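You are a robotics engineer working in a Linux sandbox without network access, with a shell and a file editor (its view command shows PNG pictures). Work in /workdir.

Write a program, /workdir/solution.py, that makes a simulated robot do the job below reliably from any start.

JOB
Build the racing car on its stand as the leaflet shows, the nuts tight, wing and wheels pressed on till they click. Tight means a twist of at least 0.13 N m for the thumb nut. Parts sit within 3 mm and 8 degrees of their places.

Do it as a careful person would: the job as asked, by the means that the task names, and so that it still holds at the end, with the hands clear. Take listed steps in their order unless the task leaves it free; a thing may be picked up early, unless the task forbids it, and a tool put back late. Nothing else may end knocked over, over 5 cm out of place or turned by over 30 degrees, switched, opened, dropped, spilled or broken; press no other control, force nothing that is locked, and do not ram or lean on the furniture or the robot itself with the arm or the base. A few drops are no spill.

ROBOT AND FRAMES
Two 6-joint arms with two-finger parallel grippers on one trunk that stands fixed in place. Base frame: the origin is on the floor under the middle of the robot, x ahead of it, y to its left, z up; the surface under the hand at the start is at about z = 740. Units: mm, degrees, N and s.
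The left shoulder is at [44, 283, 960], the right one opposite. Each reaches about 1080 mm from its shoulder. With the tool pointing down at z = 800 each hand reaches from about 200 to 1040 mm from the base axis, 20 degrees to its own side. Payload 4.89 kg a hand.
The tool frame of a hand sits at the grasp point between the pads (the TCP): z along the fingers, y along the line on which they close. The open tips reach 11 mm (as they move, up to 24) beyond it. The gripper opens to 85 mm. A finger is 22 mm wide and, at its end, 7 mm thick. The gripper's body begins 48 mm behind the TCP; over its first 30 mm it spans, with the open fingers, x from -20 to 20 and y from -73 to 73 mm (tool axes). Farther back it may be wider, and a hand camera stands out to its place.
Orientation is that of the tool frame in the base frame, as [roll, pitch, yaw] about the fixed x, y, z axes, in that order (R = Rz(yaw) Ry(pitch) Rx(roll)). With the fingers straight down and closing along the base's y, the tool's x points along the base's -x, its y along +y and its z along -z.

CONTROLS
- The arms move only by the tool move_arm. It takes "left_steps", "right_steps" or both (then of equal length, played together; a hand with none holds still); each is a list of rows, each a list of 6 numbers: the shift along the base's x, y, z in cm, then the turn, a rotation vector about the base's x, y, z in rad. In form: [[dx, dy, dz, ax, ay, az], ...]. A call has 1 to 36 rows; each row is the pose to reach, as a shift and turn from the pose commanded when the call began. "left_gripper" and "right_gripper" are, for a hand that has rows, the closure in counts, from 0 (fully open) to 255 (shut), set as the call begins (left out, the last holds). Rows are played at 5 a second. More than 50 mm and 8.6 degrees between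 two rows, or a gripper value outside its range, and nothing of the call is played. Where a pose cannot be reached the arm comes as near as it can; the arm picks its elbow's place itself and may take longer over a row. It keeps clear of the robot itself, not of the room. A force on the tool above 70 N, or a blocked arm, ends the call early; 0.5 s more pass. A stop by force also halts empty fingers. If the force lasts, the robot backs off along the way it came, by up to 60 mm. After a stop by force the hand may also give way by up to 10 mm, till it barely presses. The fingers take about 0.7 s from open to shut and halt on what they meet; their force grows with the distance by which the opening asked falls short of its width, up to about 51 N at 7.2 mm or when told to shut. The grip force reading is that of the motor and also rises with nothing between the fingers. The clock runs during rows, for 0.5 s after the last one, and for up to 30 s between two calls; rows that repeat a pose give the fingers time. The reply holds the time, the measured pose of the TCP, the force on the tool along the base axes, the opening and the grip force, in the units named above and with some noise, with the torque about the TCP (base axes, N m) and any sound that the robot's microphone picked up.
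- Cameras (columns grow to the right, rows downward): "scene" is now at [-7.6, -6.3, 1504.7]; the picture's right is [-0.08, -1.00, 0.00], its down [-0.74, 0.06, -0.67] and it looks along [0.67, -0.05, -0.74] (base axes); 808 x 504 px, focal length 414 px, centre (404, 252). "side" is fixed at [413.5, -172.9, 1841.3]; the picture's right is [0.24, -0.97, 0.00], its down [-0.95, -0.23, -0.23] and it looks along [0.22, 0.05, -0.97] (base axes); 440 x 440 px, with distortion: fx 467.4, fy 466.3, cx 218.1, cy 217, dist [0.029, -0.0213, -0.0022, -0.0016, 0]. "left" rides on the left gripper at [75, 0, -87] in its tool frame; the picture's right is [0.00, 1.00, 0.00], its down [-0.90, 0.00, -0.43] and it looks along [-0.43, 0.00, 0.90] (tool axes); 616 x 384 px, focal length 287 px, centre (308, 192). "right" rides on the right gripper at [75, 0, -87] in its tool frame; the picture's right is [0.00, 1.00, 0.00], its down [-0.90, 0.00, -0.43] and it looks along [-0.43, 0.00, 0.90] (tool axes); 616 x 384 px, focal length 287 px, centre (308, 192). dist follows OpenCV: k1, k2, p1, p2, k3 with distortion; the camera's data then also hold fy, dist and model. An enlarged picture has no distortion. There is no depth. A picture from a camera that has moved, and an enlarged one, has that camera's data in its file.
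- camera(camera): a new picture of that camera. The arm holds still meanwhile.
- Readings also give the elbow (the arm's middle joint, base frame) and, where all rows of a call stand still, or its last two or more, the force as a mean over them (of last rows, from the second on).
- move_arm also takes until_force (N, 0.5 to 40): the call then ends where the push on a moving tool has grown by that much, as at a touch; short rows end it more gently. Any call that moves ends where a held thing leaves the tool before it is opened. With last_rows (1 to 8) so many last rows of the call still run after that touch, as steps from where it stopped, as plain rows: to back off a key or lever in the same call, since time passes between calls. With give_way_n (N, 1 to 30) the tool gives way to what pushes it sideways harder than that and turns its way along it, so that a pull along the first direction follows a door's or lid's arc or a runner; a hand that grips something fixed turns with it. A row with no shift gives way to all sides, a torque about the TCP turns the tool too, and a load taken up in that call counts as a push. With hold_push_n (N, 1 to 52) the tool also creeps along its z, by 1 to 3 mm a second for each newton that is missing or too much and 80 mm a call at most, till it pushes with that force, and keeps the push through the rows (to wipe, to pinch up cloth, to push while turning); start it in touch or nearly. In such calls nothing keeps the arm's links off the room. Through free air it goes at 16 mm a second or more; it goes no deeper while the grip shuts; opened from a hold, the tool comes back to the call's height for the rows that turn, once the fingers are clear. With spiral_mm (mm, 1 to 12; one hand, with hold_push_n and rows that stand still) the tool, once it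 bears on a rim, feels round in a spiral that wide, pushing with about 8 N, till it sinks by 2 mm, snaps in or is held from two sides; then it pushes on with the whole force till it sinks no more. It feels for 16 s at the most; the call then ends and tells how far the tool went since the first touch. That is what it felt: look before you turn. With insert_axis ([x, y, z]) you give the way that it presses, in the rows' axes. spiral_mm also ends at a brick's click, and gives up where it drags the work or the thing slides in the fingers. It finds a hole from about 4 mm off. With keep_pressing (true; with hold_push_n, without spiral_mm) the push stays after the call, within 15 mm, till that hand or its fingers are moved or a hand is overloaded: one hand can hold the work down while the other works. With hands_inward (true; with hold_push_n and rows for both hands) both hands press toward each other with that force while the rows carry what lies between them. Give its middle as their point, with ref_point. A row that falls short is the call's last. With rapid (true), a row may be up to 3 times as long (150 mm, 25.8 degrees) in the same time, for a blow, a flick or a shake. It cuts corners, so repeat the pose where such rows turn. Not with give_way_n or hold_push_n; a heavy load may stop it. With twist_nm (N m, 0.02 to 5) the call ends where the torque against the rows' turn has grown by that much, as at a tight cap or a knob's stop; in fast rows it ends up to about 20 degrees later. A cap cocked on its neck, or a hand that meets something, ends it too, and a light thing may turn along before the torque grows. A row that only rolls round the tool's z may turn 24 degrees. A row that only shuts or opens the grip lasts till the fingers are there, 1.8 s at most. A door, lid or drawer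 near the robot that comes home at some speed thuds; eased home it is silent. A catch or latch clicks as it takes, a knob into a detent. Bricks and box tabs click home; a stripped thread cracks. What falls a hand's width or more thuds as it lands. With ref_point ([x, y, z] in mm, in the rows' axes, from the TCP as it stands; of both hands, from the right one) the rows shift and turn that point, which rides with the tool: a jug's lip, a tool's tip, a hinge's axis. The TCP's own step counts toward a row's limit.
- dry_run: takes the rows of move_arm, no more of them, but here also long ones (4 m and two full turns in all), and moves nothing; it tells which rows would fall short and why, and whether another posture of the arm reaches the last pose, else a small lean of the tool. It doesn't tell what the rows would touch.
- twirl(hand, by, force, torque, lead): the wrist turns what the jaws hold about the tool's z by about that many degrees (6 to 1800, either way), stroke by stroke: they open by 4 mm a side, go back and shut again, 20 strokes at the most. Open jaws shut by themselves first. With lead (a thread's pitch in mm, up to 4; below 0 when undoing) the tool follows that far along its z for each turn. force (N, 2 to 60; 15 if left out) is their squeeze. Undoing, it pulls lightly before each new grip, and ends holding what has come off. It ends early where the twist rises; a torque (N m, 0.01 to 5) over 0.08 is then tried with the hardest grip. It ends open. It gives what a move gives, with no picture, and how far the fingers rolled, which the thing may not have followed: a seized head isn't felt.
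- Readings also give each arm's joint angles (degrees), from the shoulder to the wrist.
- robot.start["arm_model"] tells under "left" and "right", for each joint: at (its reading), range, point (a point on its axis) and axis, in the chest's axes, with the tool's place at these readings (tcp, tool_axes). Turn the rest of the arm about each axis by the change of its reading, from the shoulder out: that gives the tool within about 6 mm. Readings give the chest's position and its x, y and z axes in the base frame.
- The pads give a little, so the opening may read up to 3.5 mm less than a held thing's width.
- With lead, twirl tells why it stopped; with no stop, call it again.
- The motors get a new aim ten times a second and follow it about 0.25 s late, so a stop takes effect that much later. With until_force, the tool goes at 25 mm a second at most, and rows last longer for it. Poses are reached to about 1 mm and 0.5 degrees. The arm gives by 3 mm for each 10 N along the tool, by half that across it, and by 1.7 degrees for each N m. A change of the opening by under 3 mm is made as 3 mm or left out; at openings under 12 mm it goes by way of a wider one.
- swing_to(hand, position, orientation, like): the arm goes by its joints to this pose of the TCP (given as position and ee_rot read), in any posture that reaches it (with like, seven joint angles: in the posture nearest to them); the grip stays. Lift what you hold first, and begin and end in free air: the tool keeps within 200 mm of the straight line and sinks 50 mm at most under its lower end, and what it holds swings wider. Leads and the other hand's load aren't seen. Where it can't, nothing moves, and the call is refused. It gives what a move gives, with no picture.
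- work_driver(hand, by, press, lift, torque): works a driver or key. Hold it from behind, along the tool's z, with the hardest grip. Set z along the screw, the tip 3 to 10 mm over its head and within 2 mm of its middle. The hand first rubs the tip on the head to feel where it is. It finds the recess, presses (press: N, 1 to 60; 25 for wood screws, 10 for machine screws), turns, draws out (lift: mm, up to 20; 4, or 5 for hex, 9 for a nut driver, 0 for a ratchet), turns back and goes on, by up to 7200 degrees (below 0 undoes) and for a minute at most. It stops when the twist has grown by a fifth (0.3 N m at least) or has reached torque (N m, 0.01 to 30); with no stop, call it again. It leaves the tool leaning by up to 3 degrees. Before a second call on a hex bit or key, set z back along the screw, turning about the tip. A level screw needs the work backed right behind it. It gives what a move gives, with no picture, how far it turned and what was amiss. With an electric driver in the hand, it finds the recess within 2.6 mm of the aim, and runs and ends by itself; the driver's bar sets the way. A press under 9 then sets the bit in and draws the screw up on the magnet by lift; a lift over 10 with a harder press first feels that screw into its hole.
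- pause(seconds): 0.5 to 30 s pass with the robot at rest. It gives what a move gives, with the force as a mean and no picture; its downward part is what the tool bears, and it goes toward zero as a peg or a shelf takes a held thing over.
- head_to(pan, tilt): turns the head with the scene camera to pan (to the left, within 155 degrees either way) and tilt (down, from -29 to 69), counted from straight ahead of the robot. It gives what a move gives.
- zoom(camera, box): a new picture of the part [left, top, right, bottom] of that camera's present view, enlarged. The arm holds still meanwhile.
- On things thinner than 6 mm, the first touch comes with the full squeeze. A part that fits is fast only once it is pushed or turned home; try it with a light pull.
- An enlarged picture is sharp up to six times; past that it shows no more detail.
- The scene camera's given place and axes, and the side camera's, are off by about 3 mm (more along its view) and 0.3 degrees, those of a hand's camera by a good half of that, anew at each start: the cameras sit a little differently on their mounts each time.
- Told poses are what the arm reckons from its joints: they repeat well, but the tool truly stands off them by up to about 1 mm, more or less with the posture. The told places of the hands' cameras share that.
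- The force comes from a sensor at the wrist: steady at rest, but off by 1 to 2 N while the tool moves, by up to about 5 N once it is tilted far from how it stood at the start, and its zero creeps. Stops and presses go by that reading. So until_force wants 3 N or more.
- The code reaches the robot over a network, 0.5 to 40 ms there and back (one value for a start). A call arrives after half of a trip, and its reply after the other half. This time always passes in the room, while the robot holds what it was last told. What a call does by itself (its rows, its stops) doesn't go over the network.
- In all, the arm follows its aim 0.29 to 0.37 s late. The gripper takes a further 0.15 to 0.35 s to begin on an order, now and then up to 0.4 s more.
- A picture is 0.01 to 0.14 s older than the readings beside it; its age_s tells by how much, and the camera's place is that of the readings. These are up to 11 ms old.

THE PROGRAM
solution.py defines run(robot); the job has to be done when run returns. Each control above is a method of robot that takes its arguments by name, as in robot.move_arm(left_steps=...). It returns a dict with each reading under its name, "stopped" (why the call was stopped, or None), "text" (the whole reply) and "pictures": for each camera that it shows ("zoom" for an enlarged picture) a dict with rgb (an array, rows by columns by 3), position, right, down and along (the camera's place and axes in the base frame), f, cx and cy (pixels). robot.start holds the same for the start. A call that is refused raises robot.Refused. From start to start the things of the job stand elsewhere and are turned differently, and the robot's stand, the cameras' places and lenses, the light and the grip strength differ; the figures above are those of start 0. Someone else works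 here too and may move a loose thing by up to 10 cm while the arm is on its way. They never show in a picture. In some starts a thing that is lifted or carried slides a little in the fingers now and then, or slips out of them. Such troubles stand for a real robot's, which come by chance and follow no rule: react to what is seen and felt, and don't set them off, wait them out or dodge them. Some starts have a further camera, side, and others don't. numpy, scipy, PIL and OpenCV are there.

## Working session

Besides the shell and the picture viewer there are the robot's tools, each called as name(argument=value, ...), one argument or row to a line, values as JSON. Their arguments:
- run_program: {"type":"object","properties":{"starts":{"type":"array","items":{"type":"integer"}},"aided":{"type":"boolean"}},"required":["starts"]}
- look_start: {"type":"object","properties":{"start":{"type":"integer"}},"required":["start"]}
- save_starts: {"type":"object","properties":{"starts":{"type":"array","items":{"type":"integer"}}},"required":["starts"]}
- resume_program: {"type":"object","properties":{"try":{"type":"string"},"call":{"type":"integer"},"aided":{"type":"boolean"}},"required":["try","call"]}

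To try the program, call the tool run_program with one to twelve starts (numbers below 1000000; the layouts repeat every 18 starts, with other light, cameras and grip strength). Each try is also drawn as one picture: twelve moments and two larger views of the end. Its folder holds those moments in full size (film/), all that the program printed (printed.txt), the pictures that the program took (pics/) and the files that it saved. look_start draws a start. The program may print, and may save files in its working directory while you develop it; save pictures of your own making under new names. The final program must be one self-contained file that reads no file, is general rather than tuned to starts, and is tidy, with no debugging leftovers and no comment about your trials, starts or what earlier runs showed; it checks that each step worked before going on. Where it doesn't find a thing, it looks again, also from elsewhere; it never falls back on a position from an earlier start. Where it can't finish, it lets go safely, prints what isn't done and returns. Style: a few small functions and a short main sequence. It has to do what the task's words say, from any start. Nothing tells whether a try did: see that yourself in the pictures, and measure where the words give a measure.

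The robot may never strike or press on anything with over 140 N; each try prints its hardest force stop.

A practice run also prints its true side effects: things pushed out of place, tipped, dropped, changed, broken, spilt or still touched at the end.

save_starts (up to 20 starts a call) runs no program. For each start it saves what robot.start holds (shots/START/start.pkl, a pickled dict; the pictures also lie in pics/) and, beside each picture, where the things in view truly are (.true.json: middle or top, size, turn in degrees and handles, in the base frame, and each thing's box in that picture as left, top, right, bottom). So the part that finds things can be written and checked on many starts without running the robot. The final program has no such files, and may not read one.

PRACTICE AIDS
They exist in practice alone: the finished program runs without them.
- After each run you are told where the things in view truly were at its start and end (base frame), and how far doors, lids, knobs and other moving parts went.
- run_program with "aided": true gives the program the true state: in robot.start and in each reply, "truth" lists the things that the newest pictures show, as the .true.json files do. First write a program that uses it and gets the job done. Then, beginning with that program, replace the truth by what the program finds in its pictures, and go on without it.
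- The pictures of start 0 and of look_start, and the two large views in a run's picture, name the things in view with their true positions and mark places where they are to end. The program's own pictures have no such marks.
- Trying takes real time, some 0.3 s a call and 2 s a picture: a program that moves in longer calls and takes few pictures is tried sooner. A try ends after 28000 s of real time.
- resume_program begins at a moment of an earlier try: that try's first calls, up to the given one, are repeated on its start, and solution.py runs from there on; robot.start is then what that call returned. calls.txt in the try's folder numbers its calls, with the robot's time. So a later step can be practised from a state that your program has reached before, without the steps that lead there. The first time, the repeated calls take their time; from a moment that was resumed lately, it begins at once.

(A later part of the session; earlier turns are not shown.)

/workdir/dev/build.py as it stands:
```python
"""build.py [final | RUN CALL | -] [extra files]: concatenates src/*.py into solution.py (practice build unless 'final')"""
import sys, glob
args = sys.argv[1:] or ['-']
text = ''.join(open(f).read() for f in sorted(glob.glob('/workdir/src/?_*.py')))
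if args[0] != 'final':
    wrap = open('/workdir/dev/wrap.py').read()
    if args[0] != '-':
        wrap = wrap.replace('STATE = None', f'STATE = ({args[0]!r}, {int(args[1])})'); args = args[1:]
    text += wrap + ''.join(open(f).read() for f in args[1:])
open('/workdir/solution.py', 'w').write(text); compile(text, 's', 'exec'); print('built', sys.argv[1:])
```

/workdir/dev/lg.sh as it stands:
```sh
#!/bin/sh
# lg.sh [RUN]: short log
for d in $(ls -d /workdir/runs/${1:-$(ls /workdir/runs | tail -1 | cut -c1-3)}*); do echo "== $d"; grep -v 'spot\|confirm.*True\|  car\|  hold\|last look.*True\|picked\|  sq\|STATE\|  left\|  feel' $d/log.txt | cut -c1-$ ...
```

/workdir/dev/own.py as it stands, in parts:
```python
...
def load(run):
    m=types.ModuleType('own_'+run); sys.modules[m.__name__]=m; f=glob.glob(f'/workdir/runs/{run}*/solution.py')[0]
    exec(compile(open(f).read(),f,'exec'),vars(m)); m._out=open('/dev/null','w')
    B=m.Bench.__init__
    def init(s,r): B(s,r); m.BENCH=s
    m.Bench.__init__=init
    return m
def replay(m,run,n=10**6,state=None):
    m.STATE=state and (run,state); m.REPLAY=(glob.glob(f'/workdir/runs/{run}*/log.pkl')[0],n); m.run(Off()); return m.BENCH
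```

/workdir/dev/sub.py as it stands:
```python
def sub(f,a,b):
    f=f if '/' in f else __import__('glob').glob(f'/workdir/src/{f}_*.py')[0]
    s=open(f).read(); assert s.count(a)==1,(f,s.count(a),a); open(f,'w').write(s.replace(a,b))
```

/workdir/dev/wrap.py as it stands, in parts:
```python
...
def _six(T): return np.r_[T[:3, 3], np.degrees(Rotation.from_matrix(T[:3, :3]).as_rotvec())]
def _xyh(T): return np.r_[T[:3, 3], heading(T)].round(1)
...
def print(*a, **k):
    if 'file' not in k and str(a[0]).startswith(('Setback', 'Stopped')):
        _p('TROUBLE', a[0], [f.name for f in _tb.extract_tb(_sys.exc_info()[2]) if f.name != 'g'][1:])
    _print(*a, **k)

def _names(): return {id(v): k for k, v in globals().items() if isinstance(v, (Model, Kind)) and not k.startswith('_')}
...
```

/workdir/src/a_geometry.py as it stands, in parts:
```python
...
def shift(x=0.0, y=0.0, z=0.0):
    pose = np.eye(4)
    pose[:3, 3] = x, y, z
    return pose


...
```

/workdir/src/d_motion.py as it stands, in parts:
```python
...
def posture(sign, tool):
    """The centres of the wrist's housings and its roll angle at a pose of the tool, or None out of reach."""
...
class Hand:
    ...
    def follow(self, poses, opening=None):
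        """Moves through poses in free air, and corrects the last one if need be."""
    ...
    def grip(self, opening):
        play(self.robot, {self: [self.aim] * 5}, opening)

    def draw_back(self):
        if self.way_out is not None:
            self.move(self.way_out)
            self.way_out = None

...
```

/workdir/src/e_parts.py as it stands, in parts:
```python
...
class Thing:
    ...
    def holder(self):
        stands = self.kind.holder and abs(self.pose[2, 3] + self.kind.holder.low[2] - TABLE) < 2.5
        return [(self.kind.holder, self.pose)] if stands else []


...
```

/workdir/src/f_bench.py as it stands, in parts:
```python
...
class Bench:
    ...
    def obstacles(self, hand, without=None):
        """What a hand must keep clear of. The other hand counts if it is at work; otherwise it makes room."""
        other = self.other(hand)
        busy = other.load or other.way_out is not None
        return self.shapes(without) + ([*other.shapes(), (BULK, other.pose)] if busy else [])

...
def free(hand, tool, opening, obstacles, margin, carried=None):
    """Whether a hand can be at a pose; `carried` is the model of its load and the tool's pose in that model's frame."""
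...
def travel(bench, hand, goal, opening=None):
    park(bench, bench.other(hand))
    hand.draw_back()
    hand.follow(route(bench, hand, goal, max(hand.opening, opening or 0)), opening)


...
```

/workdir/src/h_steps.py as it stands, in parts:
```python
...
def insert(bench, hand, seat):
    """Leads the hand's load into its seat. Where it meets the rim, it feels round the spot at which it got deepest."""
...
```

```bash
cd /workdir; cat src/h_steps.py
```

```text
# ---------------------------------------------------------------- taking and putting

def lies_as_known(bench, hand, thing):
    """Takes a last look before a grasp and corrects the thing's pose; False if it has moved or gone."""
    kind = thing.kind
    view, = hand.look(around(thing.middle, kind.model.reach + 15))
    view = view.behind(bench.blockers(thing))
    if len(view.visible(kind.model, thing.pose)) < 0.4 * len(view.behind([]).visible(kind.model, thing.pose)):
        return True
    score, pose = verdict([view], kind.model, kind.colour, thing.pose)
    distance, angle = apart(pose, thing.pose)
    if score < 0.94 * kind.plain or distance > 3.5 or angle > 6:
        return False
    thing.pose = pose
    return True


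def pick(bench, thing, grasp):
    """Takes a thing and draws it clear."""
    hand, planned = grasp.hand, thing.pose
    bench.handled.add(thing.kind)
    travel(bench, hand, grasp.way_out, grasp.width + 8)
    thing.sure = lies_as_known(bench, hand, thing)
    if not thing.sure:
        raise Trouble(f"the {thing.kind.name} is no longer where it was")
    motion = thing.pose @ inverse(planned)
    hand.way_out, hand.width = motion @ grasp.way_out, grasp.width
    hand.move(hand.way_out)
    blocked = hand.feel(motion @ grasp.tool, 6, 4)
    if blocked:
        bench.blocked.append(grasp.tool)
    else:
        hand.grip(0)
    if blocked or not hand.holds():
        thing.sure = False
        hand.grip(grasp.width + 8)
        raise Trouble(f"the fingers missed the {thing.kind.name}")
    if thing is not bench.car:
        bench.fixtures += thing.holder()
        bench.loose.remove(thing)
    hand.load, hand.hold = thing, grasp.hold @ shift(*(inverse(motion @ grasp.tool) @ hand.pose)[:3, 3] * (1, 0, 1))
    hand.draw_back()


def let_go(bench, hand):
    """Opens the fingers a little and draws them back."""
    hand.load.pose, opening = hand.carried().pose, max(hand.opening, hand.width + 4)
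    leave = way_out(hand, hand.aim, opening, bench.obstacles(hand))
    hand.load, hand.way_out = None, shift(z=55) @ hand.aim if leave is None else leave
    hand.grip(opening)
    hand.draw_back()


def put_down(bench, hand, goal):
    """Stands the hand's load on the table."""
    thing = hand.load
    travel(bench, hand, shift(z=30) @ goal @ hand.hold)
    sight_load(hand, hand.look(None))
    hand.way_out = hand.aim
    hand.move(shift(z=5) @ goal @ hand.hold)
    hand.feel(shift(z=-1.5) @ goal @ hand.hold, 3, 1)
    bench.leave(thing)
    let_go(bench, hand)
    thing.pose = goal


def plan_move(bench, thing):
    """A grasp that takes a thing to a free spot on the table, the right way up or nearer to that; or None."""
    kind = thing.kind
    rests = sorted((rest for rest, _ in kind.rests[bool(kind.holder):]), key=kind.tumbled)
    better = [rest for rest in rests if kind.tumbled(rest) < kind.tumbled(thing.pose) - 30]
    ways = [way for rest in better for way in (rest, *kind.leaning(rest))]
    same = max(rests, key=lambda rest: max((rest @ twin)[2, :3] @ thing.pose[2, :3] for twin in kind.twins))
    goals = chain(free_spots(bench, kind, ways, 16) if ways else [], free_spots(bench, kind, [same], 32))
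    return plan_grasp(bench, thing, goals, [hand for hand in bench.hands if not hand.load])


def set_aside(bench, thing):
    """Moves a thing to a free spot; returns False if it cannot be got at."""
    for hand in bench.hands:
        park(bench, hand)
    grasp = plan_move(bench, thing)
    if grasp:
        pick(bench, thing, grasp)
        put_down(bench, grasp.hand, grasp.goal)
    return bool(grasp)


def fetch(bench, kind, seat):
    """Takes a part in a grip with which it can go into its seat; returns the hand and the seat, turned to suit."""
    hands = [hand for hand in bench.hands if not hand.load and (kind is not wheel or hand.sign * seat[1, 3] > 0)]
    for _ in range(4):
        things = sorted(search(bench, kind), key=lambda thing: -hands[0].sign * thing.middle[1])
        for thing in things:
            if grasp := plan_grasp(bench, thing, [bench.place(kind, seat)], hands, seated=True):
                pick(bench, thing, grasp)
                return grasp.hand, inverse(bench.car.pose) @ grasp.goal
        neighbours = [other for other in bench.loose if other not in things and not other.holder()
                      and collide(other.kind.model, other.pose, kind.model, things[0].pose, 45)]
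        if not any(set_aside(bench, thing) for thing in (*things, *neighbours)):
            break
    raise Trouble(f"the {kind.name} cannot be got at")


def off_seat(bench, hand, seat):
    """How far the hand's load stands out of its seat, and its offset to the side."""
    kind = hand.load.kind
    offset = (inverse(bench.place(kind, seat)) @ hand.carried().pose)[:3, 3]
    return -offset @ kind.inward, offset - offset @ kind.inward * np.array(kind.inward)


def insert(bench, hand, seat):
    """Leads the hand's load into its seat. Where it meets the rim, it feels round the spot at which it got deepest."""
    kind = hand.load.kind
    way, across = bench.place(kind, seat)[:3, :3] @ kind.inward, np.linalg.svd([kind.inward])[2][1:].T
    travel(bench, hand, outward(kind, bench.place(kind, seat), kind.travel + 12) @ hand.hold)
    hand.way_out = hand.aim
    centre, least, misses = np.zeros(3), kind.travel, 0
    for _ in range(30):
        sight_car(bench, hand, None, around(hand.carried().middle, kind.model.reach + 12))
        if bench.strapped() and bench.misplaced(25, 2.5):
            raise Trouble("the car stands askew")
        hand.idle_force = hand.force
        aside = centre + 0.35 * np.sqrt(misses) * across @ (np.cos(2.4 * misses), np.sin(2.4 * misses))
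        hand.bring(outward(kind, bench.place(kind, seat), kind.travel + 2.5) @ shift(*aside))
        hand.feel(shift(*way * (off_seat(bench, hand, seat)[0] - kind.short + 0.3)) @ hand.aim, kind.push, 1)
        left, aside = off_seat(bench, hand, seat)
        if left < kind.short + 2:
            return
        centre, least, misses = (aside, left, 0) if left < least - 0.4 else (centre, least, misses + 1)
        hand.move(shift(*way * (left - kind.travel - 8)) @ hand.aim, 4)
    raise Trouble(f"the {kind.name} does not go in")


# ---------------------------------------------------------------- fastening

def screw_down(bench, hand, seat):
    """Turns the nut that the hand holds down its stud; returns whether it got tight."""
    centred = shift(z=3.5 + tip(hand.width)) @ turn("z", heading(hand.hold) + 180) @ DOWN
    distance, angle = apart(hand.hold, centred)
    if distance > 1.2 or angle > 2.5:
        hand.grip(hand.width + 6)
        play(bench.robot, {hand: [outward(nut, bench.car.pose @ seat, nut.short) @ centred] * 3})
    upright, rolled = outward(nut, bench.car.pose @ seat, 1.5) @ centred, 0
    for _ in range(9):
        reply = bench.robot.twirl(hand=hand.side, by=720, force=15, torque=0.22, lead=0.7)
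        hand.read(reply)
        hand.aim, rolled = hand.pose, rolled + reply["fingers rolled"]
        if reply["stopped"] and "twist" not in reply["stopped"]:
            break
        if reply["stopped"] and rolled > 1400:
            return True
        play(bench.robot, {hand: [upright] * 2})
    return False


def brace(bench, helper, kind, seat):
    """Sets a hand's shut fingers on the car to hold it down against a push on this seat; returns the way they push.

    The front gearbox balances a push on the wing. The strap's rib keeps the car between the cheeks of its stand, which
    take a push on a wheel.
    """
    lean = turn("x", -22 * helper.sign)
    if kind is wing:
        spot = shift(-97, 0, 67.4) @ lean @ DOWN @ shift(0, -7.5 * helper.sign)
    else:
        spot = shift(-14 - 0.16 * seat[0, 3], 24, 79.5) @ lean @ turn("z", -90 * helper.sign) @ DOWN @ shift(-10)
    touch = bench.car.pose @ spot @ shift(z=-tip(0))
    way = -UP if kind is wing else touch[:3, 2]
    travel(bench, helper, shift(*-60 * way) @ touch, 0)
    helper.way_out = helper.aim
    if helper.feel(shift(*-6 * way) @ touch, 5, 4):
        raise Trouble(f"the {helper.side} hand met something over the car")
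    helper.look()
    helper.idle_force = helper.force
    helper.feel(shift(*0.5 * way) @ touch, 3, 1)
    return way


def push_with(bench, ways, force):
    """Moves both hands by as much as their arms give, so that each pushes along its way with this force alone."""
    paths = {}
    for hand, way in ways.items():
        lacking, along = force * way + hand.force - hand.idle_force, hand.aim[:3, 2]
        step = 0.15 * (lacking + along * (along @ lacking))
        paths[hand] = [shift(*step - way * max(step @ way - 2, 0)) @ hand.aim] * 3
    play(bench.robot, paths)


def press_home(bench, hand, seat):
    """Presses the hand's load on till it clicks, while the other hand pushes as hard to keep the car on its stand."""
    kind, helper = hand.load.kind, bench.other(hand)
    ways = {hand: (bench.car.pose @ seat)[:3, :3] @ kind.inward, helper: brace(bench, helper, kind, seat)}
    helper.clicked, starts = False, {each: each.pose for each in ways}
    for force in (4, 4, 5, *range(6, 58, 3)):
        push_with(bench, ways, force)
        strayed = any(apart(each.pose, starts[each])[0] > 9 for each in ways)
        if helper.clicked or strayed:
            break
    home = helper.clicked or not strayed and off_seat(bench, hand, seat)[0] < 2
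    for share in (1, 0.5, *[0] * 8):
        push_with(bench, ways, share * force * (not strayed))
        if all(np.linalg.norm(each.force - each.idle_force) < 2.2 for each in ways):
            break
    helper.move(shift(*-5 * ways[helper]) @ helper.aim, 3)
    if not home:
        raise Trouble(f"the {kind.name} does not click home")


def shows_seated(bench, kind, seat, views, least):
    """Whether the views show a part in its seat, with at least this score."""
    place = bench.car.pose @ seat
    views = [view.behind(shape for shape in view.blockers if shape[0] is not kind.model) for view in views]
    score, pose = verdict(views, kind.model, kind.colour, place, (0.5, 0.5, 3, 3, 3, 2))
    move, spin = gap(place, pose)
    tilt = np.degrees(np.linalg.norm(np.cross(spin, place[:3, :3] @ kind.inward)))
    return score > least and np.linalg.norm(move) < 3 and tilt < 6


def sits(bench, kind, seat, hand=None):
    """Whether a part is seen in its seat: from where the hand is, or else from the two best sides."""
    thing = Thing(kind, bench.car.pose @ seat)
    if hand is None:
        hand, tool = viewpoint(bench, thing)
        travel(bench, hand, tool, WIDEST)
    if shows_seated(bench, kind, seat, sight_car(bench, hand, None, around(thing.middle, kind.model.reach + 15))[1:], 0.4):
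        return True
    first = look_at(bench, thing)
    return shows_seated(bench, kind, seat, [first, look_at(bench, thing, [first])], 0.3)


def fit(bench, kind, seat):
    """Does one step of the leaflet, as far as it is still to do, and checks it."""
    hand, tight = None, True
    if not bench.occupied(seat):
        if bench.strapped() and bench.misplaced(12, 1.6):
            straighten(bench)
        hand, seat = fetch(bench, kind, seat)
        insert(bench, hand, seat)
        if kind.snaps:
            press_home(bench, hand, seat)
        if kind is nut:
            tight = screw_down(bench, hand, seat)
        bench.fitted.append((kind, seat))
        let_go(bench, hand)
        bench.other(hand).draw_back()
    if not sits(bench, *bench.fitted[-1], hand):
        bench.fitted.pop()
        raise Trouble(f"the {kind.name} does not sit in its place")
    if not tight:
        raise Hopeless("the thumb nut does not get tight")


def straighten(bench):
    """Sets the car back by its strap's rib to where it stood, if the work has shifted it."""
    hand, hold = bench.hands[1], shift(-14, 24, 71 + tip(11.6)) @ DOWN
    for _ in range(5):
        travel(bench, hand, shift(z=60) @ bench.car.pose @ hold, 22)
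        sight_car(bench, hand, None)
        if not bench.misplaced(1.2, 1.2):
            return
        hand.way_out = hand.aim
        if not hand.feel(bench.car.pose @ hold, 5, 4):
            hand.grip(0)
            lift = shift(z=4 * bench.misplaced(np.inf, 1.2))
            hand.move(lift @ hand.aim, 1)
            hand.move(lift @ bench.stand @ hold, 1)
            hand.move(bench.stand @ hold, 1)
            bench.car.pose, hand.way_out = bench.stand, shift(z=60) @ hand.aim
            hand.grip(22)
        hand.draw_back()
    raise Trouble("the car does not sit straight on its stand")


def fallen(bench, thing):
    """The pose in which a thing comes to rest if it falls straight down."""
    shapes = bench.shapes()
    while thing.bottom > TABLE + 1 and not any(collide(thing.kind.model, thing.pose, *shape, -1) for shape in shapes):
        thing.pose = shift(z=-1.5) @ thing.pose
    return thing.pose


def recover(bench):
    """After a mishap, brings both hands clear and empty."""
    for hand in bench.hands:
        if hand.load and not hand.holds():
            hand.load.pose = fallen(bench, hand.carried())
            bench.leave(hand.load)
            hand.load = None
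        elif hand.load:
            bench.tried.append((hand.load.kind, hand))
    for hand in sorted(bench.hands, key=lambda hand: hand.load is not None):
        hand.draw_back()
        if hand.load:
            kind = hand.load.kind
            spots = free_spots(bench, kind, [rest for rest, _ in kind.rests[bool(kind.holder):]], 16)
            goals = (arrival(hand, kind, hand.hold, hand.width, spot, bench.obstacles(hand), False) for spot in spots)
            goal = next((goal for goal in goals if goal is not None), None)
            if goal is None:
                raise Trouble(f"there is no room to put the {kind.name} down")
            put_down(bench, hand, goal)


def persist(bench, job, *details):
    """Does a job. After a mishap it tidies up and begins again; after several it doubts where the parts lie."""
    for attempt in range(8):
        try:
            if attempt:
                recover(bench)
            if attempt in (2, 5):
                for thing in bench.loose:
                    thing.sure = False
            return job(bench, *details)
        except (Trouble, bench.robot.Refused) as trouble:
            reason = str(trouble)
            print(f"Setback: {reason}.")
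    raise Hopeless(reason)


def crowding(bench):
    """The loose things under the car's place or right beside it."""
    return [thing for thing in bench.loose
            if collide(thing.kind.model, thing.pose, CHASSIS, shift(z=-40) @ bench.stand, 20)]


def clear_stand(bench):
    """Finds all parts, and lifts the chassis off if some lie so far under it that no hand gets at them."""
    inspect(bench)
    if bench.car.holder():
        complete = survey(bench, 4)
        for hand in bench.hands:
            park(bench, hand)
        if complete and all(plan_move(bench, thing) for thing in crowding(bench)):
            return
        if not set_aside(bench, bench.car):
            raise Trouble("the chassis cannot be lifted")
    survey(bench)
    while any(set_aside(bench, thing) for thing in crowding(bench)):
        inspect(bench)


def seat_chassis(bench):
    """Puts the chassis on its stand, unless it is there."""
    inspect(bench)
    if not bench.misplaced(5, 1.5):
        return
    grasp = plan_grasp(bench, bench.car, [bench.stand], bench.hands, seated=True)
    if not grasp:
        raise Trouble("the chassis cannot be got at")
    pick(bench, bench.car, grasp)
    insert(bench, grasp.hand, np.eye(4))
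    let_go(bench, grasp.hand)
    sight_car(bench, grasp.hand, None)


def unseated(bench):
    """Looks the whole car over; gives the steps whose parts are no longer in their seats."""
    first = look_at(bench, bench.car)
    views = first, look_at(bench, bench.car, [first])
    doubtful = [step for step in bench.fitted if not any(shows_seated(bench, *step, [view], 0.45) for view in views)]
    return [step for step in doubtful if not sits(bench, *step)]


def stand_back(bench):
    recover(bench)
    for hand in bench.hands:
        park(bench, hand)


def run(robot):
    bench, steps = Bench(robot), list(STEPS)
    try:
        persist(bench, find_car)
        persist(bench, clear_stand)
        persist(bench, seat_chassis)
        while steps:
            persist(bench, fit, *steps[0])
            steps.pop(0)
        persist(bench, straighten)
        if steps := persist(bench, unseated):
            raise Hopeless("not every part has stayed in its place")
        print("The car is built.")
    except Hopeless as reason:
        print(f"Stopped because {reason}. Not done: {', '.join(kind.name for kind, _ in steps) or 'centring the car'}.")
    with suppress(Hopeless):
        persist(bench, stand_back)
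```

```bash
cd /workdir/dev; sh lg.sh 050_start7 | head -60; cat own.py replay.py lib.py pic.py; cat xbump.py
```

```text
== /workdir/runs/050_start7
[32 45s] car [666.6 -88.9 740.1 0.1] leaflet y 43.0 [([ 0.43, 0.25, -0.66, -0.08, -0.01, -0.12]), ([-0.31, 1.79, -1.13, -0.05, 0.06, 0.15])]
[83 130s] plan bumper seat ('right', 15, 15, ([ -0. , -44.4, 9.8]), ([539., -89., 783., 0.])) 1.1s
[84 135s] TROUBLE Setback: the right arm finds no free way. ['fit', 'fetch', 'pick', 'travel', 'route']
[84 135s] plan bumper seat ('right', 15, 15, ([ -0. , -44.4, 9.8]), ([539., -89., 783., 0.])) 0.8s
[84 135s] TROUBLE Setback: the right arm finds no free way. ['fit', 'fetch', 'pick', 'travel', 'route']
[133 196s] plan bumper seat ('right', 15, 15, ([ -0. , -44.4, 9.8]), ([539., -89., 783., 0.])) 0.8s
[134 200s] TROUBLE Setback: the right arm finds no free way. ['fit', 'fetch', 'pick', 'travel', 'route']
[134 200s] plan bumper seat ('right', 15, 15, ([ -0. , -44.4, 9.8]), ([539., -89., 783., 0.])) 0.8s
[134 200s] TROUBLE Setback: the right arm finds no free way. ['fit', 'fetch', 'pick', 'travel', 'route']
[134 200s] plan bumper seat ('right', 15, 15, ([ -0. , -44.4, 9.8]), ([539., -89., 783., 0.])) 0.8s
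[134 200s] TROUBLE Setback: the right arm finds no free way. ['fit', 'fetch', 'pick', 'travel', 'route']
[183 262s] plan bumper seat ('right', 15, 15, ([ -0. , -44.4, 9.8]), ([539., -89., 783., 0.])) 0.8s
[184 266s] TROUBLE Setback: the right arm finds no free way. ['fit', 'fetch', 'pick', 'travel', 'route']
[184 266s] plan bumper seat ('right', 15, 15, ([ -0. , -44.4, 9.8]), ([539., -89., 783., 0.])) 0.8s
[184 266s] TROUBLE Setback: the right arm finds no free way. ['fit', 'fetch', 'pick', 'travel', 'route']
[184 266s] plan bumper seat ('right', 15, 15, ([ -0. , -44.4, 9.8]), ([539., -89., 783., 0.])) 0.8s
[184 266s] TROUBLE Setback: the right arm finds no free way. ['fit', 'fetch', 'pick', 'travel', 'route']
[184 266s] Traceback (most recent call last):
 File "solution.py", line 1870, in run
 try: _run(_S)
 ~~~~^^^^
 File "solution.py", line 1881, in _run
 persist(bench, fit, *STEPS[10])
 ~~~~~~~^^^^^^^^^^^^^^^^^^^^^^^^
 File "solution.py", line 1674, in persist
 raise Hopeless(reason)
<run_path>.Hopeless: the right arm finds no free way

[184 266s] END real 332 cpu 57
"""replays a run with its own solution.py: m=load(run); hook things; replay(m,run,n,state)"""
import types,glob,sys
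class Off:
    offline=True; Refused=KeyError
    def __getattr__(s,n): raise SystemExit('end of the record')
def load(run):
    m=types.ModuleType('own_'+run); sys.modules[m.__name__]=m; f=glob.glob(f'/workdir/runs/{run}*/solution.py')[0]
    exec(compile(open(f).read(),f,'exec'),vars(m)); m._out=open('/dev/null','w')
    B=m.Bench.__init__
    def init(s,r): B(s,r); m.BENCH=s
    m.Bench.__init__=init
    return m
def replay(m,run,n=10**6,state=None):
    m.STATE=state and (run,state); m.REPLAY=(glob.glob(f'/workdir/runs/{run}*/log.pkl')[0],n); m.run(Off()); return m.BENCH
"""replay.py RUN [NCALLS]: runs the present sources on the recorded replies; import and use go(run, n) for the state"""
from lib import *
import lib, glob
exec(compile(open('/workdir/dev/wrap.py').read(),'wrap.py','exec'),vars(lib))
class Off:
    offline=True; Refused=KeyError
    def __getattr__(s,n): raise SystemExit('end of the record')
_B=lib.Bench.__init__
def _init(s,r): _B(s,r); lib.BENCH=s
lib.Bench.__init__=_init
def go(run,n=10**6,state=None):
    lib.STATE=state and (run,state); lib.REPLAY=(glob.glob(f'/workdir/runs/{run}*/log.pkl')[0],n); lib.run(Off()); return lib.BENCH
if __name__=='__main__': go(sys.argv[1],int(sys.argv[2]) if sys.argv[2:] else 10**6)
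VERD=[]
_v=lib.verdict
def _vv(view,model,colour,pose,*a):
    r=_v(view,model,colour,pose,*a); VERD.append((len(lib._S.log)-1,view,model,colour,r[1],r[0])); return r
lib.verdict=_vv
def tile(v,model,pose,text='',size=300,cl=True):
    p=v.cut(apply(pose,model.middle),model.reach+12,(model.reach+12)*2/size); p.blockers=v.blockers
    a=overlay(p,[(model,pose)]); cv2.putText(a,text,(2,12),0,.45,(0,255,255),1); c=classes(p); hd=p.hidden(apply(pose,model.middle)[2]-2); c[hd]=c[hd]//2+60
    a=cv2.resize(a,(size,size)); c=cv2.resize(c,(size,size))
    return np.hstack([a,c]) if cl else a
def best_at(n): return max((x for x in VERD if x[0]==n),key=lambda x:x[-1])
def quiet(): lib._out=open('/dev/null','w')
"""loads src files (letters) into this namespace + helpers for logged pictures"""
import glob as _g, os as _o, pickle, sys, time
for _f in sorted(_g.glob('/workdir/src/?_*.py')): exec(compile(open(_f).read(),_f,'exec'))
np.set_printoptions(suppress=True,linewidth=170,precision=2)
def log(s): return pickle.load(open([f for r in ('009','010','011') for f in _g.glob(f'/workdir/runs/{r}_start{s}/log.pkl')][-1],'rb'))
def overlay(view,things,gamma=.7,scale=1):
    im=np.ascontiguousarray((np.clip(view.rgb/255.,0,1)**gamma*255).astype(np.uint8)[...,::-1])
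    if scale!=1: im=cv2.resize(im,None,fx=scale,fy=scale,interpolation=cv2.INTER_CUBIC if scale>1 else cv2.INTER_AREA)
    for model,pose in things:
        for u,v in (view.pixels(view.local(pose,view.visible(model,pose,3000)[:,:3]))+.5)*scale-.5: cv2.circle(im,(int(u*16),int(v*16)),9,(0,255,0),-1,cv2.LINE_AA,4)
    return im
def sheet(ims,cols,path='/tmp/a.png'):
    ims=list(ims); h=max(i.shape[0] for i in ims); w=max(i.shape[1] for i in ims); ims=[np.pad(i,((0,h-i.shape[0]),(0,w-i.shape[1]),(0,0))) for i in ims]
    while len(ims)%cols: ims.append(ims[0]*0)
    cv2.imwrite(path,np.vstack([np.hstack(ims[k:k+cols]) for k in range(0,len(ims),cols)]))
def six(T): return np.r_[T[:3,3],np.degrees(Rotation.from_matrix(T[:3,:3]).as_rotvec())]
def xyzh(T): return np.r_[T[:3,3],heading(T)]
PAL=dict(wood=(90,130,160),yellow=(0,255,255),orange=(0,128,255),red=(0,0,255),pink=(200,100,255),purple=(200,0,140),blue=(255,60,0),green=(0,200,0),white=(255,255,255),grey=(130,130,130),dark=(0,0,0))
def classes(view):
    im=np.zeros((*view.rgb.shape[:2],3),np.uint8); im[:]=(200,200,0)
    for k,c in PAL.items(): im[coloured(view.rgb,k)]=c
    return im
TR={'finned controller':(CONTROLLER,'red',180,90,0),'small receiver':(RECEIVER,'yellow',360,90,0),'steering servo':(SERVO,'purple',360,90,3),'car motor':(MOTOR,'green',180,90,0),'car battery':(BATTERY,'blue',180,90,0),'battery strap':(STRAP,'orange',180,90,0),'thumb nut':(NUT,'yellow',10,0,0),'aerial tube':(AERIAL,'pink',10,0,0),'rear wing':(WING,'white',360,90,-6),'front bumper':(BUMPER,'grey',180,90,0),'racing wheel':(WHEEL,'dark',360,180,0)}
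def truths(L):
    T=[]
    for p in L:
        for t in p['truth'] or []:
            if t['name'] in TR and not any(n==t['name'] and np.linalg.norm(P[:2,3]-t['centre'][:2])<15 for n,P in T):
                _,_,_,dy,dx=TR[t['name']]; z={'racing wheel':776,'aerial tube':748}.get(t['name'],740)
                T.append((t['name'],shift(*t['centre'][:2],z)@turn('z',t['yaw']+dy)@shift(dx)))
    return T
"""pic.py RUN COLS SCALE n1 n2 ...: the logged pictures of these calls"""
import sys,pickle,glob,cv2,numpy as np
L=pickle.load(open(glob.glob(f'/workdir/runs/{sys.argv[1]}*/log.pkl')[0],'rb')); ims=[]; s=float(sys.argv[3]); c=int(sys.argv[2])
for n in map(int,sys.argv[4:]):
    while not L[n][2]['pictures']: n-=1
    p=list(L[n][2]['pictures'].values())[0]; im=cv2.imdecode(np.frombuffer(p['rgb'],np.uint8),1)[...,::-1]
    im=cv2.resize(((im/255.)**.7*255).astype(np.uint8),(int(616*s),int(384*s)),interpolation=cv2.INTER_AREA); cv2.putText(im,str(n),(3,14),0,.5,(0,255,255),1); ims.append(im)
while len(ims)%c: ims.append(ims[0]*0)
cv2.imwrite('/tmp/a.png',np.vstack([np.hstack(ims[k:k+c]) for k in range(0,len(ims),c)]))

# ---- experiment: the bumper alone
def _run(robot):
    bench = Bench(robot); persist(bench, find_car); persist(bench, lambda b: survey(b, 0))
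    if not [t for t in bench.loose if t.kind is bumper]: return
    persist(bench, fit, *STEPS[10])
_hook('let_go', lambda r, b, t, bench, hand: _p('RELEASE', [(t['name'][-6:], t['centre'], t['tilt']) for n in (-3, -2, -1) for t in _S.log[n][2]['truth'] if t['name'] in ('car chassis', 'front bumper')]))
```

```bash
cd /workdir/dev; export OMP_NUM_THREADS=1; cat > /tmp/t7.py <<'E'
import sys; sys.path.insert(0,'/workdir/dev')
from own import *
import numpy as np
m=load('050_start7')
R=m.route
seen=[]
def route(bench,hand,goal,opening):
    try: return R(bench,hand,goal,opening)
    except m.Trouble:
        if sys._getframe(1).f_code.co_name=='travel':
            seen.append((hand,goal,opening)); raise SystemExit
        raise
m.route=route
b=replay(m,'050_start7',90)
hand,goal,op=seen[0]
print('aim',m._six(hand.aim),'goal',m._six(goal),op,hand.opening)
obs=b.obstacles(hand)
names=m._names()
for k in range(0,120,5):
    p=m.shift(z=k)@goal
    print(k,[ (names.get(id(mo)),) for mo,po in obs if not m.free(hand,p,op,[(mo,po)],1)], m.posture(hand.sign,p) is not None)
print([(t.kind.name,m._xyh(t.pose)) for t in b.loose])
E
python3 /tmp/t7.py 2>&1 | tail -40; for s in 3 8 9 13 14 16; do grep -h 'RELEASE\|SEAT\|TROUBLE\|  left' ../runs/050_start$s/log.txt | cut -c1-260; done
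```

```text
aim [ 400. -520. 1100.    0.  180.    0.] goal [411.52 -39.53 779.9   23.06 163.5   -3.04] 85.2 85.2
0 [('WHEEL',)] True
5 [('WHEEL',)] True
10 [('WHEEL',)] True
15 [('WHEEL',)] True
20 [('WHEEL',)] True
25 [('WHEEL',)] True
30 [] True
35 [] True
40 [] True
45 [] True
50 [] True
55 [] True
60 [] True
65 [] True
70 [] True
75 [] True
80 [] True
85 [] True
90 [] True
95 [] True
100 [] True
105 [] True
110 [] True
115 [] True
[('wheel', array([ 402.5,   89.9,  776. , -154.1])), ('wheel', array([ 478.2,  125.9,  776. , -154.2])), ('wheel', array([431.6,  28.5, 776. ,  26. ])), ('wheel', array([507.6,  63.9, 776. ,  26. ])), ('battery', array([622.7,  29.9, 740. ,  88.7])), ('strap', array([668.3, 239.9, 740. ,  91.2])), ('wing', array([ 774.5, -254.5,  740. ,  -18. ])), ('servo', array([ 625.1, -190.1,  740. ,  -27. ])), ('motor', array([787. ,  49. , 740. ,  65.3])), ('controller', array([747.9,  -9.7, 740. , 168.9])), ('aerial', array([ 624.2, -374.4,  748. ,    9.1])), ('receiver', array([ 692. , -244. ,  740. ,   20.3])), ('thumb nut', array([ 524.3, -219.2,  740. ,    1.1])), ('thumb nut', array([ 645.7, -297.5,  740. ,   -0.7])), ('bumper', array([513.1, -68.7, 740. ,  73.9]))]
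[100 157s]   left 23.65 [ 0.99 -0.55  0.  ]
[109 167s]   left 17.23 [0.82 0.56 0.  ]
[111 170s] RELEASE [('bumper', [488.0, -40.0, 810.0], 0), ('hassis', [613.0, -40.0, 811.0], 0), ('bumper', [489.0, -40.0, 791.0], 0), ('hassis', [613.0, -40.0, 811.0], 0), ('bumper', [489.0, -40.0, 791.0], 0), ('hassis', [613.0, -40.0, 811.0], 0)]
[114 171s] SEAT bumper True 3 0.78 [ 0.1  0.  -0.1 -0.2 -0.2  0.3] true-est [-0.1 -0.3 -1.1] yaw 90.0 tilt 0
[99 159s]   left 17.38 [-0.18 -0.76  0.  ]
[101 162s] RELEASE [('bumper', [489.0, 111.0, 807.0], 2), ('hassis', [614.0, 110.0, 811.0], 0), ('bumper', [489.0, 111.0, 791.0], 0), ('hassis', [614.0, 110.0, 811.0], 0), ('bumper', [489.0, 111.0, 791.0], 0), ('hassis', [614.0, 110.0, 811.0], 0)]
[104 163s] SEAT bumper True 3 0.87 [ 0.1 -0.3 -0.2  0.3  1.2  0.1] true-est [ 0.1  0.1 -0.3] yaw 90.0 tilt 0
[100 162s]   left 17.68 [-0.08 -0.    0.  ]
[102 166s] RELEASE [('bumper', [589.0, 10.0, 809.0], 1), ('hassis', [714.0, 10.0, 811.0], 0), ('bumper', [589.0, 10.0, 791.0], 0), ('hassis', [714.0, 10.0, 811.0], 0), ('bumper', [589.0, 10.0, 791.0], 0), ('hassis', [714.0, 10.0, 811.0], 0)]
[105 167s] SEAT bumper True 3 0.80 [ 0.1  0.3 -0.1 -0.1 -0.2 -0. ] true-est [-0.4  0.3 -0.4] yaw -90.0 tilt 0
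[99 159s]   left 24.54 [ 0.49 -0.09  0.  ]
[100 161s]   left 18.04 [ 0.48 -0.09  0.  ]
[102 164s] RELEASE [('bumper', [539.0, 61.0, 810.0], 1), ('hassis', [663.0, 60.0, 811.0], 0), ('bumper', [539.0, 61.0, 791.0], 0), ('hassis', [663.0, 60.0, 811.0], 0), ('bumper', [539.0, 61.0, 791.0], 0), ('hassis', [663.0, 60.0, 811.0], 0)]
[105 166s] SEAT bumper True 3 0.81 [-0.  -0.3 -0.1 -0.1 -0.   0.7] true-est [ 0.4  0.8 -0.8] yaw -89.0 tilt 0
[96 154s]   left 17.48 [0.07 0.11 0.  ]
[98 158s] RELEASE [('bumper', [589.0, -40.0, 809.0], 0), ('hassis', [714.0, -40.0, 811.0], 0), ('bumper', [589.0, -41.0, 791.0], 0), ('hassis', [714.0, -40.0, 811.0], 0), ('bumper', [589.0, -41.0, 791.0], 0), ('hassis', [714.0, -40.0, 811.0], 0)]
[101 159s] SEAT bumper True 3 0.82 [ 0.1  0.3 -0.1 -0.   0.2  0.6] true-est [-0.4 -0.3 -0.5] yaw 91.0 tilt 0
[100 164s]   left 17.2 [-0.5  -0.63  0.  ]
[102 168s] RELEASE [('bumper', [489.0, 60.0, 809.0], 1), ('hassis', [614.0, 60.0, 811.0], 0), ('bumper', [489.0, 60.0, 791.0], 0), ('hassis', [614.0, 60.0, 811.0], 0), ('bumper', [489.0, 60.0, 791.0], 0), ('hassis', [614.0, 60.0, 811.0], 0)]
[105 169s] SEAT bumper True 3 0.83 [-0.   0.1 -0.7 -0.3 -0.8  0.1] true-est [-0.1 -0.7 -1.1] yaw 90.0 tilt 0
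```

```bash
cd /workdir/dev; export OMP_NUM_THREADS=1; cat > /tmp/e.py <<'E'
from sub import sub
sub('f','''    hand.draw_back()
    hand.follow(route(bench, hand, goal, max(hand.opening, opening or 0)), opening)
''','''    hand.draw_back()
    if opening is not None and opening < hand.opening - 3:
        hand.grip(opening)
    hand.follow(route(bench, hand, goal, max(hand.opening, opening or 0)), opening)
''')
sub('f','''        self.blocked = []                   # poses of a tool that it could not get to
''','''        self.failed = []                    # poses of a tool at which a grasp has failed
''')
sub('f','for other in bench.blocked)','for other in bench.failed)')
sub('h','''    bench.handled.add(thing.kind)
    travel(bench, hand, grasp.way_out''','''    bench.handled.add(thing.kind)
    bench.failed.append(grasp.tool)
    travel(bench, hand, grasp.way_out''')
sub('h','''    if blocked:
        bench.blocked.append(grasp.tool)
    else:
        hand.grip(0)
''','''    if not blocked:
        hand.grip(0)
''')
sub('h','''    if thing is not bench.car:
        bench.fixtures += thing.holder()
''','''    bench.failed.pop()
    if thing is not bench.car:
        bench.fixtures += thing.holder()
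''')
E
PYTHONPATH=.:$PYTHONPATH python3 /tmp/e.py; python3 build.py -
```

```text
built ['-']
```

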